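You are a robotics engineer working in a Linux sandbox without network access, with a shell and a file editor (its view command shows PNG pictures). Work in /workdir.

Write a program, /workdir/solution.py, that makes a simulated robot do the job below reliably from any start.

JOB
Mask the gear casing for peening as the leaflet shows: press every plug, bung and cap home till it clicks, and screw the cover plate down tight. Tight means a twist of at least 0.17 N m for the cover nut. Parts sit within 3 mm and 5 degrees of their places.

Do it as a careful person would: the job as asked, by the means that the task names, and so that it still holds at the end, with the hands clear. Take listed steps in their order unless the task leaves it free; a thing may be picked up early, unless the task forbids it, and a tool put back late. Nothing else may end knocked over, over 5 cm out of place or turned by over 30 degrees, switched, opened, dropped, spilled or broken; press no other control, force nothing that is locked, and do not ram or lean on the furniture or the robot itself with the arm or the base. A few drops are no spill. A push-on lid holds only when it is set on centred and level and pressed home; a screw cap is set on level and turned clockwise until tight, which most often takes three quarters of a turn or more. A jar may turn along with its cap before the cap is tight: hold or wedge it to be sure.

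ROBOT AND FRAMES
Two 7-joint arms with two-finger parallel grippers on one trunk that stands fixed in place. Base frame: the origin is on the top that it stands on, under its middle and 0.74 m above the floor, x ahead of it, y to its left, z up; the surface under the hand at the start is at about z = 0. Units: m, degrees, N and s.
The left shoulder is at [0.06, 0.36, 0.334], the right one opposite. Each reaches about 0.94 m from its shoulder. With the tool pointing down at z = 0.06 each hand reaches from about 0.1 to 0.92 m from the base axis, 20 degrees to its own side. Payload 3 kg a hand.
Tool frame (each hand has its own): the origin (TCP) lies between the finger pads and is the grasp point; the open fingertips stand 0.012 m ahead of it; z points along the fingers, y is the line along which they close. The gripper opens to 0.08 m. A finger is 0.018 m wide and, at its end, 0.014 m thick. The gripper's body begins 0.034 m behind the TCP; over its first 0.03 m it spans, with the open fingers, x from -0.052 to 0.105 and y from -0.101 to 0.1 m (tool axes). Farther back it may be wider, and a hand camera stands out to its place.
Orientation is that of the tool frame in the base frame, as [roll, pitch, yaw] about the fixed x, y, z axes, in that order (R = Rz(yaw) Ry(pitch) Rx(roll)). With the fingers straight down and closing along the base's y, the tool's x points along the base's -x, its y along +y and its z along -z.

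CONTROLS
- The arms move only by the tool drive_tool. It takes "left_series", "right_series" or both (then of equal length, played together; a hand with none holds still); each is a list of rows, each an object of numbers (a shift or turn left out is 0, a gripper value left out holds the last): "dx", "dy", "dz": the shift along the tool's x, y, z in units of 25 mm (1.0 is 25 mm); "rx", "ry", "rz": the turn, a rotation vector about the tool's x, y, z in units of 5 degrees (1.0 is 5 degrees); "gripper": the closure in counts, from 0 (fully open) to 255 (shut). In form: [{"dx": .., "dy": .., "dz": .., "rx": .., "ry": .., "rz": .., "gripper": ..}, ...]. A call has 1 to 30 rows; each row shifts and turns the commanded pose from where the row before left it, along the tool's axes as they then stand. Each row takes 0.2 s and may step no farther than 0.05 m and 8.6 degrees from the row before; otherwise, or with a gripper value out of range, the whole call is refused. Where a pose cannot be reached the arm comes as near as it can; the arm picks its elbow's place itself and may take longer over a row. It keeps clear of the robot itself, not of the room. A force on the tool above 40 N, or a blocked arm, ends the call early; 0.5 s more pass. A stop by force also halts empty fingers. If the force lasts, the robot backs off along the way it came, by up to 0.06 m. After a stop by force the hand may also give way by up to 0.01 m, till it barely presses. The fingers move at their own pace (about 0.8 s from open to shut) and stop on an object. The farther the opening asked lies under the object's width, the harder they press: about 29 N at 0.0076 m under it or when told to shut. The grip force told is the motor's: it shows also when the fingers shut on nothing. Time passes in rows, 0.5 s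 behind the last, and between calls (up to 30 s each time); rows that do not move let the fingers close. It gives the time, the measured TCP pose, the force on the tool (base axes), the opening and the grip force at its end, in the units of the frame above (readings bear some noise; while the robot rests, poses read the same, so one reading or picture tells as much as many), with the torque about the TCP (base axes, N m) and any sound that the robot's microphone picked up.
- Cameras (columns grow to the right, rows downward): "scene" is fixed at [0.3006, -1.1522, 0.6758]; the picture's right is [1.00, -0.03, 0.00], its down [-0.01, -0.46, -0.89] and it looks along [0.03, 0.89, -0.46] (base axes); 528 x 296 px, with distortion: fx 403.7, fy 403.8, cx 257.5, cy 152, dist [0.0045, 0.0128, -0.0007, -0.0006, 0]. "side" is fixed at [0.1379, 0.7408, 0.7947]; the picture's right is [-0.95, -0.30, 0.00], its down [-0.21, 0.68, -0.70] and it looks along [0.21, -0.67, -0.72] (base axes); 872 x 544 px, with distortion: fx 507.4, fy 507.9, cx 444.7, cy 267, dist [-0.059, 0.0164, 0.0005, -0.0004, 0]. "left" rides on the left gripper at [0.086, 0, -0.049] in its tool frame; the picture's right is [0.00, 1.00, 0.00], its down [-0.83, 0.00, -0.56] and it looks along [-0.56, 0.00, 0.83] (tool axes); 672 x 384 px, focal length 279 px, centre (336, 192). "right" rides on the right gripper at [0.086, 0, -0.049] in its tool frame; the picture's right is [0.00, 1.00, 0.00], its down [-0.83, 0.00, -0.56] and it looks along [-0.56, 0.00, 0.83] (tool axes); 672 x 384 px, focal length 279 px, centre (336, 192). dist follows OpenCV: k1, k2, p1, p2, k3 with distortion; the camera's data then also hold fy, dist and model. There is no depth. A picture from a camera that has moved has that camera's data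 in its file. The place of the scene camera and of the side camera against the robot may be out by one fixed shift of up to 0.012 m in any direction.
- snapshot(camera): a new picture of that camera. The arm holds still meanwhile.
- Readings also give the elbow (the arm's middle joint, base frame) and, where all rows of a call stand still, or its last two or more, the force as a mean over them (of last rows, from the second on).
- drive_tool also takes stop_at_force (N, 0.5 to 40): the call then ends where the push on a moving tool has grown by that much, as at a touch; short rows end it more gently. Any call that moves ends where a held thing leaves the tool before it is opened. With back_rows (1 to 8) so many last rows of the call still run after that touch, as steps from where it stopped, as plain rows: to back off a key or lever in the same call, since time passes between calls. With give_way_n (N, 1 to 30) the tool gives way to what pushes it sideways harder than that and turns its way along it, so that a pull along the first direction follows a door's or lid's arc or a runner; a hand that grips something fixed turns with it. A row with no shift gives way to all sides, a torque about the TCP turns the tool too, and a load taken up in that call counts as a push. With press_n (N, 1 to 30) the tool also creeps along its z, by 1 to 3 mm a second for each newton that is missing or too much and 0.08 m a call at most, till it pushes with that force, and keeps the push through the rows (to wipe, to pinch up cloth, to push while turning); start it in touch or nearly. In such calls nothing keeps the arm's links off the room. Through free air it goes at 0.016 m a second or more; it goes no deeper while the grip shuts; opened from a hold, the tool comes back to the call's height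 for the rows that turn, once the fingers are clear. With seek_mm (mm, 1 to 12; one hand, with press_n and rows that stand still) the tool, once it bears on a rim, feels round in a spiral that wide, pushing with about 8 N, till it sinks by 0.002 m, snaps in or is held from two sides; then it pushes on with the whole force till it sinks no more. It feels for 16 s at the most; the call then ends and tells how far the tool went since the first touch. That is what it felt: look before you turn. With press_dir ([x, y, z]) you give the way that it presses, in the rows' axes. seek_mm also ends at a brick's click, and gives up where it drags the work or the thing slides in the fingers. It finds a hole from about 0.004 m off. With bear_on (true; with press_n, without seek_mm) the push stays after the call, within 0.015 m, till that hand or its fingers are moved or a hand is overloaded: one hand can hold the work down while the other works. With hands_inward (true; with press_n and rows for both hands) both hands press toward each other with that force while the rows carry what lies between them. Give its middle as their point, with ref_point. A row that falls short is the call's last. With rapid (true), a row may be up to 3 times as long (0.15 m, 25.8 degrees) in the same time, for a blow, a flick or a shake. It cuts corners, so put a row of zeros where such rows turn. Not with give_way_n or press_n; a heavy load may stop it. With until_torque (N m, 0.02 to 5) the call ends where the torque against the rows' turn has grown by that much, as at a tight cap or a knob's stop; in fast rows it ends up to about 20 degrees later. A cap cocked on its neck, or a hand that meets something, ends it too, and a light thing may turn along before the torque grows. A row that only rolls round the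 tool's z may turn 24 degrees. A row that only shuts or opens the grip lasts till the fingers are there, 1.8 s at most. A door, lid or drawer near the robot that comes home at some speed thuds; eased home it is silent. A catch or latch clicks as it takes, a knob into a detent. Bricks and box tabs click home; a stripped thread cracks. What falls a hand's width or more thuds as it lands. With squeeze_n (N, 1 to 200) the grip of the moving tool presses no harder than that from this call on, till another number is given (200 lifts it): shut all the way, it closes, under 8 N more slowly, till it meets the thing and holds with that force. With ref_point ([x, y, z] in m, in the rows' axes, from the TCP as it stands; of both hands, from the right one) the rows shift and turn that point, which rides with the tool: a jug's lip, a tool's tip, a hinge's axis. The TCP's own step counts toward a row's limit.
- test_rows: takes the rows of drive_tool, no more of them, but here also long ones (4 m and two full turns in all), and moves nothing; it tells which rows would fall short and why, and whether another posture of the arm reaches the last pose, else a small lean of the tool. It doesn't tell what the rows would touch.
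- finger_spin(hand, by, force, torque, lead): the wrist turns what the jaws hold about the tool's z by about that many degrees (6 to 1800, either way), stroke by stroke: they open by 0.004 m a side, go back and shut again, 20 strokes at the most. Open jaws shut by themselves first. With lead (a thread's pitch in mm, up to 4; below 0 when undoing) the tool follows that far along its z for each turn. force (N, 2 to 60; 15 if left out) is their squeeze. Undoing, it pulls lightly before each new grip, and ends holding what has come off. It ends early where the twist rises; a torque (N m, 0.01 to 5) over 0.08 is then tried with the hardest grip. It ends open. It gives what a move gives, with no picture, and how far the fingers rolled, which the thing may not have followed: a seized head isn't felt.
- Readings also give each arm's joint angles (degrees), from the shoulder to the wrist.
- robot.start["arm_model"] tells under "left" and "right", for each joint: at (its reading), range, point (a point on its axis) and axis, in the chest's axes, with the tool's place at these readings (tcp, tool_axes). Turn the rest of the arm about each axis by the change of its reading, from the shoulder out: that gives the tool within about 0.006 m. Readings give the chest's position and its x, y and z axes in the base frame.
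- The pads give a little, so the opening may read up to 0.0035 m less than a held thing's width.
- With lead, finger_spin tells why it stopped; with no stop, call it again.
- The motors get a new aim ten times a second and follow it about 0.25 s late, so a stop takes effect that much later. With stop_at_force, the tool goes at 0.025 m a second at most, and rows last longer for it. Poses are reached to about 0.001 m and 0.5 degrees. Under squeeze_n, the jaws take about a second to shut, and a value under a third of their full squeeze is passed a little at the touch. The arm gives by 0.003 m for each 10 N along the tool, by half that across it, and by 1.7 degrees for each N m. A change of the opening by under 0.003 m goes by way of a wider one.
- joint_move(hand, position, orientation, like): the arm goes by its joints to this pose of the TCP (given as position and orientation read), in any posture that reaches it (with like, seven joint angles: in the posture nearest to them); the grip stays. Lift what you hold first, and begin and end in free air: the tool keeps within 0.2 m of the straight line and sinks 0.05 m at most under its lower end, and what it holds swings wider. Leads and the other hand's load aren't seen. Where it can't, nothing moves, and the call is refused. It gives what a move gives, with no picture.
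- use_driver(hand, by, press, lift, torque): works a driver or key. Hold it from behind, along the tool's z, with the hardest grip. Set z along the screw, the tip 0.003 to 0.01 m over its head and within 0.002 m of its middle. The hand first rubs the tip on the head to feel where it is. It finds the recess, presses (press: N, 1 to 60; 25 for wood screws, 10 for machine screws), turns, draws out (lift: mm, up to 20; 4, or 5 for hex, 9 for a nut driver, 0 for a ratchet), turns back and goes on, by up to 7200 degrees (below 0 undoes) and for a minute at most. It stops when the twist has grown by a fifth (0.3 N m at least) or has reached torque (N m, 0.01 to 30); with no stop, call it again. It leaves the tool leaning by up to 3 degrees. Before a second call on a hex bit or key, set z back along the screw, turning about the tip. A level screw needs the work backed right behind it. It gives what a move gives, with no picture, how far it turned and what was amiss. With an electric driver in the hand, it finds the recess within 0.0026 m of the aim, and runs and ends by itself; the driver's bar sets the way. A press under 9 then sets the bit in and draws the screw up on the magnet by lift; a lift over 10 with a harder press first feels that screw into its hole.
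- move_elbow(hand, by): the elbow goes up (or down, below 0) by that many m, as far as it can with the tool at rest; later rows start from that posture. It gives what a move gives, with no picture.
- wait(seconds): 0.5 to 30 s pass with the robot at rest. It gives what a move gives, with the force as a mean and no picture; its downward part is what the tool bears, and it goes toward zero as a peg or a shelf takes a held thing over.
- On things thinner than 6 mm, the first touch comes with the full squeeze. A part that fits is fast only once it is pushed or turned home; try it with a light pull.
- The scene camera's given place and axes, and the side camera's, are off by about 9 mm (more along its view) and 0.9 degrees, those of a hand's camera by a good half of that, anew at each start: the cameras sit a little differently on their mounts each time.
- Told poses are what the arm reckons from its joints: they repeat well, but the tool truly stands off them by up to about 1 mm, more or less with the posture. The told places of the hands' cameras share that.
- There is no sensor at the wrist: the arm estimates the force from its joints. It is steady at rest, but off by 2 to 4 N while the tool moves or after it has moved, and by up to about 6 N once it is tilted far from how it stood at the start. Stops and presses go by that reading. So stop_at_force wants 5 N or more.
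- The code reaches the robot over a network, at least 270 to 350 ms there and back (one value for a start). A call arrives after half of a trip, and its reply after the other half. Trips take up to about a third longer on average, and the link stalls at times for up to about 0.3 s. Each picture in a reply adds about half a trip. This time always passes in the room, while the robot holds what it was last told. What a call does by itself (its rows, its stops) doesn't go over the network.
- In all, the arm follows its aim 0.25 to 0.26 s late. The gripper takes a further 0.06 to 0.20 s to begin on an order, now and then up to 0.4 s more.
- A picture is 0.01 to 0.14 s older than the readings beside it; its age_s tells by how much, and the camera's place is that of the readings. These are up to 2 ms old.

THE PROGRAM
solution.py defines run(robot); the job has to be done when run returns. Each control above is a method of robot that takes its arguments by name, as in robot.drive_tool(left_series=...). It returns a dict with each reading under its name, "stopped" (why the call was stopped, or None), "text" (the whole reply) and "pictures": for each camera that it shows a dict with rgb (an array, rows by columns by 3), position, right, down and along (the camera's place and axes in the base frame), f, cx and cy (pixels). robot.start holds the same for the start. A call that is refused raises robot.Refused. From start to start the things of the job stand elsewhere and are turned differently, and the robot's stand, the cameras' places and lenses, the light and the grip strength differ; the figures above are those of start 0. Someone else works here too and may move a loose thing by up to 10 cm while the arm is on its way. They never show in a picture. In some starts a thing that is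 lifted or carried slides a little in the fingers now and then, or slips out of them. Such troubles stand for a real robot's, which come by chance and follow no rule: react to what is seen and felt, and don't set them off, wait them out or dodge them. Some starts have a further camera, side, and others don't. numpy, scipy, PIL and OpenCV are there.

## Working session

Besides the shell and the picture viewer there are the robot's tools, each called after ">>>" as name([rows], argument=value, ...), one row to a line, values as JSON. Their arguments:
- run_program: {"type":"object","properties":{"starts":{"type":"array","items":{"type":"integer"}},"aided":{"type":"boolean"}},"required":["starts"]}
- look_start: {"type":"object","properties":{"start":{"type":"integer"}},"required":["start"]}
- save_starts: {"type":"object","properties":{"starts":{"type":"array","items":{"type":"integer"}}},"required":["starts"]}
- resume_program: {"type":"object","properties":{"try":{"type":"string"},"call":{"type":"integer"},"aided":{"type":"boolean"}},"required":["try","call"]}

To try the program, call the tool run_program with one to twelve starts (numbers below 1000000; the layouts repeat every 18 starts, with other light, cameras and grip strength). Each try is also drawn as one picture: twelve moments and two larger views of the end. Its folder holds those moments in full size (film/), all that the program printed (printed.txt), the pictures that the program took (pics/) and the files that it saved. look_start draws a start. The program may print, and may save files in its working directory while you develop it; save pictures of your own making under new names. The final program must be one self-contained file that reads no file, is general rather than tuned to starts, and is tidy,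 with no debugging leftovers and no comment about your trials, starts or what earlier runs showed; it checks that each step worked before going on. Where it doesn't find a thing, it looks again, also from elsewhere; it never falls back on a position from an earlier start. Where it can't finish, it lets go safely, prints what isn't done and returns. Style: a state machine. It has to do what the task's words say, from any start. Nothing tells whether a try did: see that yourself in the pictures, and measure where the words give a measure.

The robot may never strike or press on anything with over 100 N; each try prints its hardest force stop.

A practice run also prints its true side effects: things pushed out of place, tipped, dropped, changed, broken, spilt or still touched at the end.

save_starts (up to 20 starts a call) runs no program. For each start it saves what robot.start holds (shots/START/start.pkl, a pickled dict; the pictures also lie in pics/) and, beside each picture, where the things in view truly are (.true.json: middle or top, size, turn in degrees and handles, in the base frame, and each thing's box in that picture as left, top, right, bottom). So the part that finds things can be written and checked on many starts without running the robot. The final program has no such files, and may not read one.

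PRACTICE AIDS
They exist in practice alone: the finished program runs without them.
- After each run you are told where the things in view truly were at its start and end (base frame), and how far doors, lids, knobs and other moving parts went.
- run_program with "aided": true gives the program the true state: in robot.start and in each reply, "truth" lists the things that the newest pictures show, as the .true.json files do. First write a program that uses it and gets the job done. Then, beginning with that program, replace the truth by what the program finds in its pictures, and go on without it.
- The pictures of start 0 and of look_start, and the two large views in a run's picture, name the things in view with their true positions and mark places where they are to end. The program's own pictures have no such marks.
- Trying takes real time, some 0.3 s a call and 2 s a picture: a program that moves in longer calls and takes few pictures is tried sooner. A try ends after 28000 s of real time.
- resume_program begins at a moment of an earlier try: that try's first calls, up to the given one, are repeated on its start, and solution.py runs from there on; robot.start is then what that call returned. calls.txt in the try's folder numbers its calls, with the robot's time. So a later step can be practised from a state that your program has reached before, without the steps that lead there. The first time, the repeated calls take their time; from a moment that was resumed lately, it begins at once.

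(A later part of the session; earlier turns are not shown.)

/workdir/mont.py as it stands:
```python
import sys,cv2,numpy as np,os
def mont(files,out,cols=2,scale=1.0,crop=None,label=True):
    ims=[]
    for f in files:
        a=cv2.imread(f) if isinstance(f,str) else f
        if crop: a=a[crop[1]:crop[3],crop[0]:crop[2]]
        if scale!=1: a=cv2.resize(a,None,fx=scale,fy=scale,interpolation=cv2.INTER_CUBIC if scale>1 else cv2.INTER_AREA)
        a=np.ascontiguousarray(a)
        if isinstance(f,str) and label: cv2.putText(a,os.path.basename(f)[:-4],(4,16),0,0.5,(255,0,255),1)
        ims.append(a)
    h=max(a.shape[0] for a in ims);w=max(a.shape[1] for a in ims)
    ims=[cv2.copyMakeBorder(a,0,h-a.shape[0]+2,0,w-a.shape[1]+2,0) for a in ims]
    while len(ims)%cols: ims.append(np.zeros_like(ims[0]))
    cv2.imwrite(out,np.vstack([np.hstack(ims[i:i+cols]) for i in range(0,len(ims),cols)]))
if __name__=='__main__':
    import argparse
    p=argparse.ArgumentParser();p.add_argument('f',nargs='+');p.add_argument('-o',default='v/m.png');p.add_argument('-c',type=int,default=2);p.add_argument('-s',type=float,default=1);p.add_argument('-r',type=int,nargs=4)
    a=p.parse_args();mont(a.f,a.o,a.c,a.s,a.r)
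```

View /workdir/v/m.png

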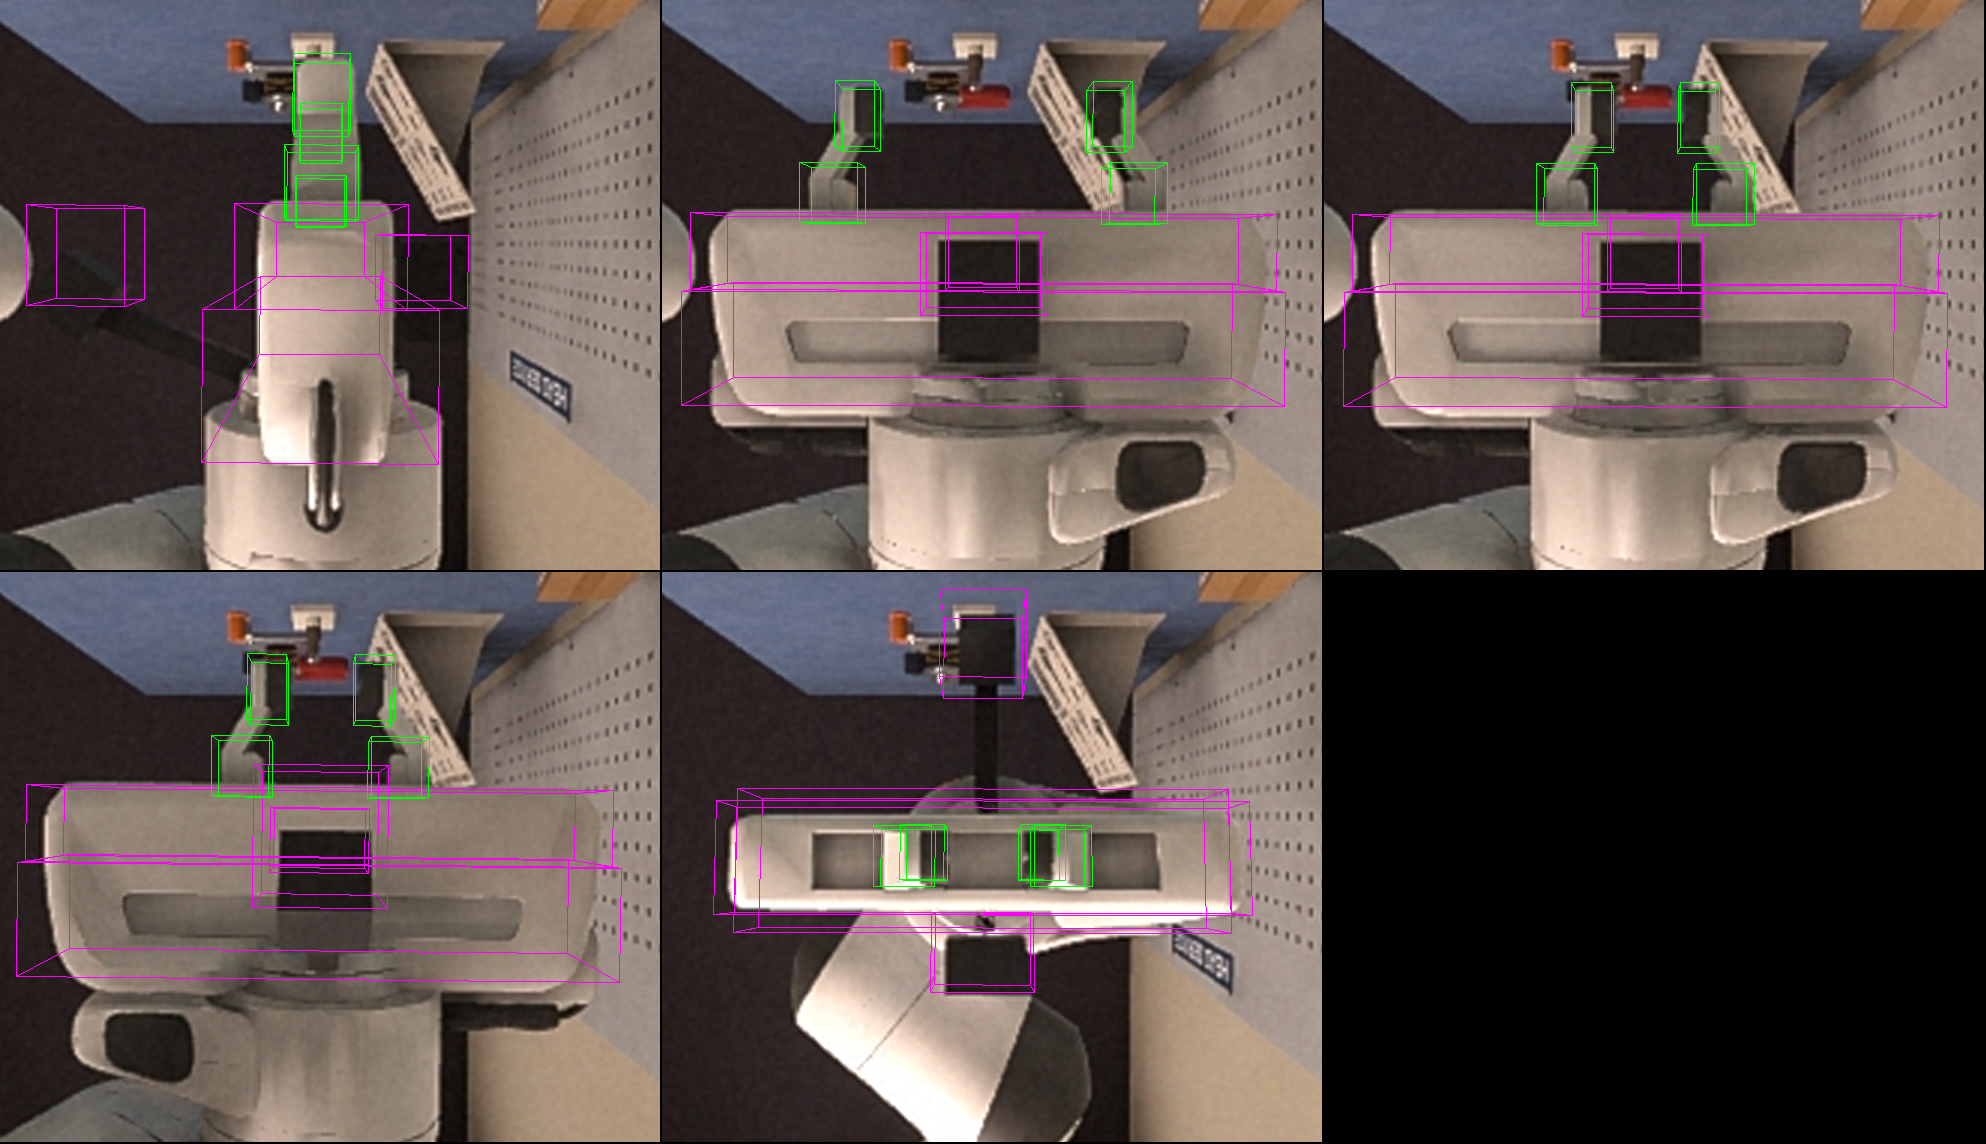

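```bash
cd /workdir && tail -22 runs/010_start0/solution.py; python3 -c "
from dev import *
st=pickle.load(open('shots/0/start.pkl','rb'))
print(st['arm_model']['right']['range'],st['arm_model']['left']['range'],st['arm_model']['right']['point'][0]); print([k for k in st])
for s in range(18):
    st=pickle.load(open(f'shots/{s}/start.pkl','rb')); print(s,st['left_position'],st['right_position'],st['left_orientation'],st['chest position'],st['arm_model']['left']['point'][0],list(st['pictures']))
"; cat runs/010_start0/calls.txt | head -30; grep -c . all.txt; head -20 all.txt
```

```text
def steps(b,h,n,dz,fmax=30):
    for i in range(n):
        x=b.drv(h,[{'dz':dz/25},{},{}],'  step')
        if b.last[h+'_ft_force'][2]>fmax or 'click' in x['text']: break
def leave(b,h,w):
    b.drv(h,[{'gripper':cnt(w)}],'open'); p,R=b.pose(h)
    b.up(b.r.drive_tool(**{h+'_series':b.rows(h,p+[0,0,0.04],R)})); b.snap(h)
    b.up(b.r.drive_tool(**{h+'_series':b.rows(h,np.r_[p[:2],0.17],R)}))
def run(robot):
    b=B(robot); setup2(b)
    import builtins; builtins.print=lambda *a,**k:None
    def v(h,p,R):
        if b.jm(h,p,R): b.snap(h)
    b.jm('left',[0.40,0.50,0.30],down(0,34)); v('right',[0.40,-0.42,0.30],down(0,34)); b.snap('left')
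    v('right',[0.42,-0.05,0.28],down(0,30))
    v('right',[0.33,-0.15,0.26],down(0,45))
    v('right',[0.42,-0.2,0.28],down(0,5))
    b.jm('right',[0.35,-0.5,0.30],down(0,0))
    v('left',[0.42,0.2,0.28],down(0,30))
    v('left',[0.33,0.2,0.26],down(0,45))
    v('left',[0.42,0.35,0.28],down(0,5))
    b.save()
[[-164.0, 164.0], [-99.0, 99.0], [-164.0, 164.0], [6.0, 174.0], [-164.0, 164.0], [-33.0, 179.0], [-209.0, 119.0]] [[-164.0, 164.0], [-99.0, 99.0], [-164.0, 164.0], [6.0, 174.0], [-164.0, 164.0], [-33.0, 179.0], [-209.0, 119.0]] [0.06, -0.36, 0.0]
['stopped', 'text', 't', 'left_position', 'left_orientation', 'left_ft_force', 'left_torque', 'left_gripper_width', 'left_gripper_force', 'left_joint angles', 'left_elbow', 'right_position', 'right_orientation', 'right_ft_force', 'right_torque', 'right_gripper_width', 'right_gripper_force', 'right_joint angles', 'right_elbow', 'chest position', 'chest axes', 'pictures', 'arm_model']
0 [0.526, 0.2535, 0.3809] [0.5734, -0.2029, 0.2781] [180.0, 0.1, 180.0] [0.0001, -0.0001, 0.3339] [0.06, 0.36, 0.0] ['scene', 'right', 'left', 'side']
1 [0.5124, 0.1706, 0.3569] [0.4554, -0.2381, 0.3323] [180.0, 0.0, 180.0] [-0.0, 0.0002, 0.334] [0.06, 0.36, 0.0] ['scene', 'right', 'left', 'side']
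2 [0.4534, 0.5178, 0.381] [0.5728, 0.0099, 0.3097] [-180.0, 0.0, -179.9] [0.0, -0.0001, 0.3338] [0.06, 0.36, 0.0] ['scene', 'right', 'left', 'side']
3 [0.637, 0.209, 0.3055] [0.491, -0.3124, 0.3004] [180.0, 0.1, -179.9] [-0.0, 0.0001, 0.3339] [0.06, 0.36, 0.0] ['scene', 'right', 'left', 'side']
4 [0.5282, 0.4527, 0.3533] [0.5538, -0.0804, 0.3057] [180.0, 0.0, -179.9] [0.0001, 0.0001, 0.334] [0.06, 0.36, 0.0] ['scene', 'right', 'left', 'side']
5 [0.5504, 0.3734, 0.3591] [0.5815, -0.0682, 0.2833] [180.0, 0.0, -180.0] [-0.0, 0.0001, 0.3341] [0.06, 0.36, 0.0] ['scene', 'right', 'left', 'side']
6 [0.553, 0.0871, 0.3297] [0.5683, -0.3794, 0.3391] [-180.0, 0.0, 180.0] [0.0002, -0.0001, 0.3339] [0.06, 0.36, 0.0] ['scene', 'right', 'left', 'side']
7 [0.5843, 0.2581, 0.2729] [0.4943, -0.1841, 0.3473] [180.0, 0.0, -180.0] [-0.0, 0.0, 0.3341] [0.06, 0.36, 0.0] ['scene', 'right', 'left', 'side']
8 [0.6523, 0.1936, 0.3065] [0.5135, -0.3564, 0.3412] [180.0, 0.0, -179.9] [0.0, -0.0002, 0.3339] [0.06, 0.36, 0.0] ['scene', 'right', 'left', 'side']
9 [0.4812, 0.2577, 0.2882] [0.5863, -0.292, 0.2738] [-180.0, 0.0, 180.0] [0.0, 0.0, 0.3341] [0.06, 0.36, 0.0] ['scene', 'right', 'left', 'side']
10 [0.5555, 0.0945, 0.287] [0.517, -0.3229, 0.3588] [180.0, -0.1, -179.9] [-0.0001, -0.0001, 0.3341] [0.06, 0.36, 0.0] ['scene', 'right', 'left', 'side']
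11 [0.5286, 0.1519, 0.2912] [0.5115, -0.3559, 0.3188] [179.9, 0.0, 179.9] [0.0002, -0.0001, 0.334] [0.06, 0.36, 0.0] ['scene', 'right', 'left', 'side']
12 [0.5412, 0.1365, 0.2839] [0.5266, -0.357, 0.3333] [180.0, 0.0, -179.9] [0.0, -0.0, 0.334] [0.06, 0.36, 0.0] ['scene', 'right', 'left', 'side']
13 [0.5241, 0.335, 0.2891] [0.6406, -0.1663, 0.2843] [180.0, -0.1, -180.0] [0.0001, 0.0001, 0.3341] [0.06, 0.36, 0.0] ['scene', 'right', 'left', 'side']
14 [0.558, 0.3108, 0.2766] [0.5008, -0.1431, 0.3324] [180.0, 0.0, -180.0] [-0.0001, -0.0003, 0.3339] [0.06, 0.36, 0.0] ['scene', 'right', 'left', 'side']
15 [0.5885, 0.3117, 0.345] [0.5669, -0.2141, 0.2946] [180.0, 0.0, -180.0] [-0.0001, 0.0001, 0.3339] [0.06, 0.36, 0.0] ['scene', 'right', 'left', 'side']
16 [0.5988, 0.3146, 0.3131] [0.4894, -0.216, 0.3527] [180.0, 0.0, -180.0] [0.0001, 0.0001, 0.3341] [0.06, 0.36, 0.0] ['scene', 'right', 'left', 'side']
17 [0.547, 0.094, 0.2879] [0.5235, -0.4045, 0.3049] [-180.0, 0.0, -179.9] [-0.0, 0.0001, 0.3339] [0.06, 0.36, 0.0] ['scene', 'right', 'left', 'side']
1 2.5 s joint_move
2 4.5 s joint_move
3 4.8 s snapshot
4 5.3 s snapshot
5 7.6 s joint_move
6 7.9 s snapshot
7 9.6 s joint_move
8 9.9 s snapshot
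9 11.8 s joint_move
10 12.1 s snapshot
11 14.6 s joint_move
12 17.2 s joint_move
13 17.5 s snapshot
14 18.9 s joint_move
15 19.3 s snapshot
16 21.2 s joint_move
17 21.5 s snapshot
306
--- 0 [0.526, 0.2535, 0.3809] [180.0, 0.1, 180.0] [0.5734, -0.2029, 0.2781] [-180.0, 0.0, 180.0] [0.0001, -0.0001, 0.3339]
   cover nut [0.161, -0.149, 0.008] [0.025, 0.025, 0.015] -14.0 0 [0.0, 0.015] 
   cover plate [0.292, -0.215, 0.009] [0.046, 0.102, 0.01] 0.0 0 [0.004, 0.014] 
   large bung [0.191, 0.071, 0.017] [0.052, 0.052, 0.033] -43.0 0 [0.0, 0.033] 
   small bung [0.502, -0.188, 0.017] [0.04, 0.04, 0.033] -125.0 0 [0.0, 0.033] 
   small plug [0.201, 0.272, 0.017] [0.016, 0.016, 0.033] -108.0 0 [0.0, 0.033] 
   small plug [0.232, 0.203, 0.027] [0.016, 0.016, 0.033] -162.0 0 [0.01, 0.043] 
   small plug [0.24, 0.361, 0.017] [0.016, 0.016, 0.033] -151.0 0 [0.0, 0.033] 
   small plug [0.268, 0.404, 0.017] [0.016, 0.016, 0.033] -66.0 0 [0.0, 0.033] 
   small plug [0.441, 0.446, 0.017] [0.016, 0.016, 0.033] -55.0 0 [0.0, 0.033] 
   small plug [0.515, 0.31, 0.017] [0.016, 0.016, 0.033] -19.0 0 [0.0, 0.033] 
   stud cap [0.179, -0.321, 0.011] [0.015, 0.015, 0.022] -56.0 0 [0.0, 0.022] 
   stud cap [0.247, -0.417, 0.011] [0.015, 0.015, 0.022] -49.0 0 [0.0, 0.022] 
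   stud cap [0.337, -0.414, 0.011] [0.015, 0.015, 0.022] -68.0 0 [0.0, 0.022] 
   stud cap [0.477, -0.073, 0.011] [0.015, 0.015, 0.022] 33.0 0 [0.0, 0.022] 
   wide plug [0.388, 0.484, 0.017] [0.023, 0.023, 0.033] 171.0 8 [-0.001, 0.036] 
   wide plug [0.394, 0.455, 0.013] [0.023, 0.023, 0.033] 74.0 74 [-0.004, 0.029] 
--- 1 [0.5124, 0.1706, 0.3569] [180.0, 0.0, 180.0] [0.4554, -0.2381, 0.3323] [180.0, 0.0, -179.9] [-0.0, 0.0002, 0.334]
   cover nut [0.503, -0.047, 0.008]  136.0 0 [0.0, 0.015] 
   cover plate [0.292, -0.265, 0.009]  0.0 0 [0.004, 0.014] 
```

```bash
cd /workdir && python3 mont.py shots/0/pics/000_scene.png shots/3/pics/000_scene.png shots/7/pics/000_scene.png shots/12/pics/000_scene.png -o v/m.png -c 2 -s 1.5; ls shots/0/pics
```

```text
000_left.json
000_left.png
000_left.true.json
000_right.json
000_right.png
000_right.true.json
000_scene.json
000_scene.png
000_scene.true.json
000_side.json
000_side.png
000_side.true.json
```

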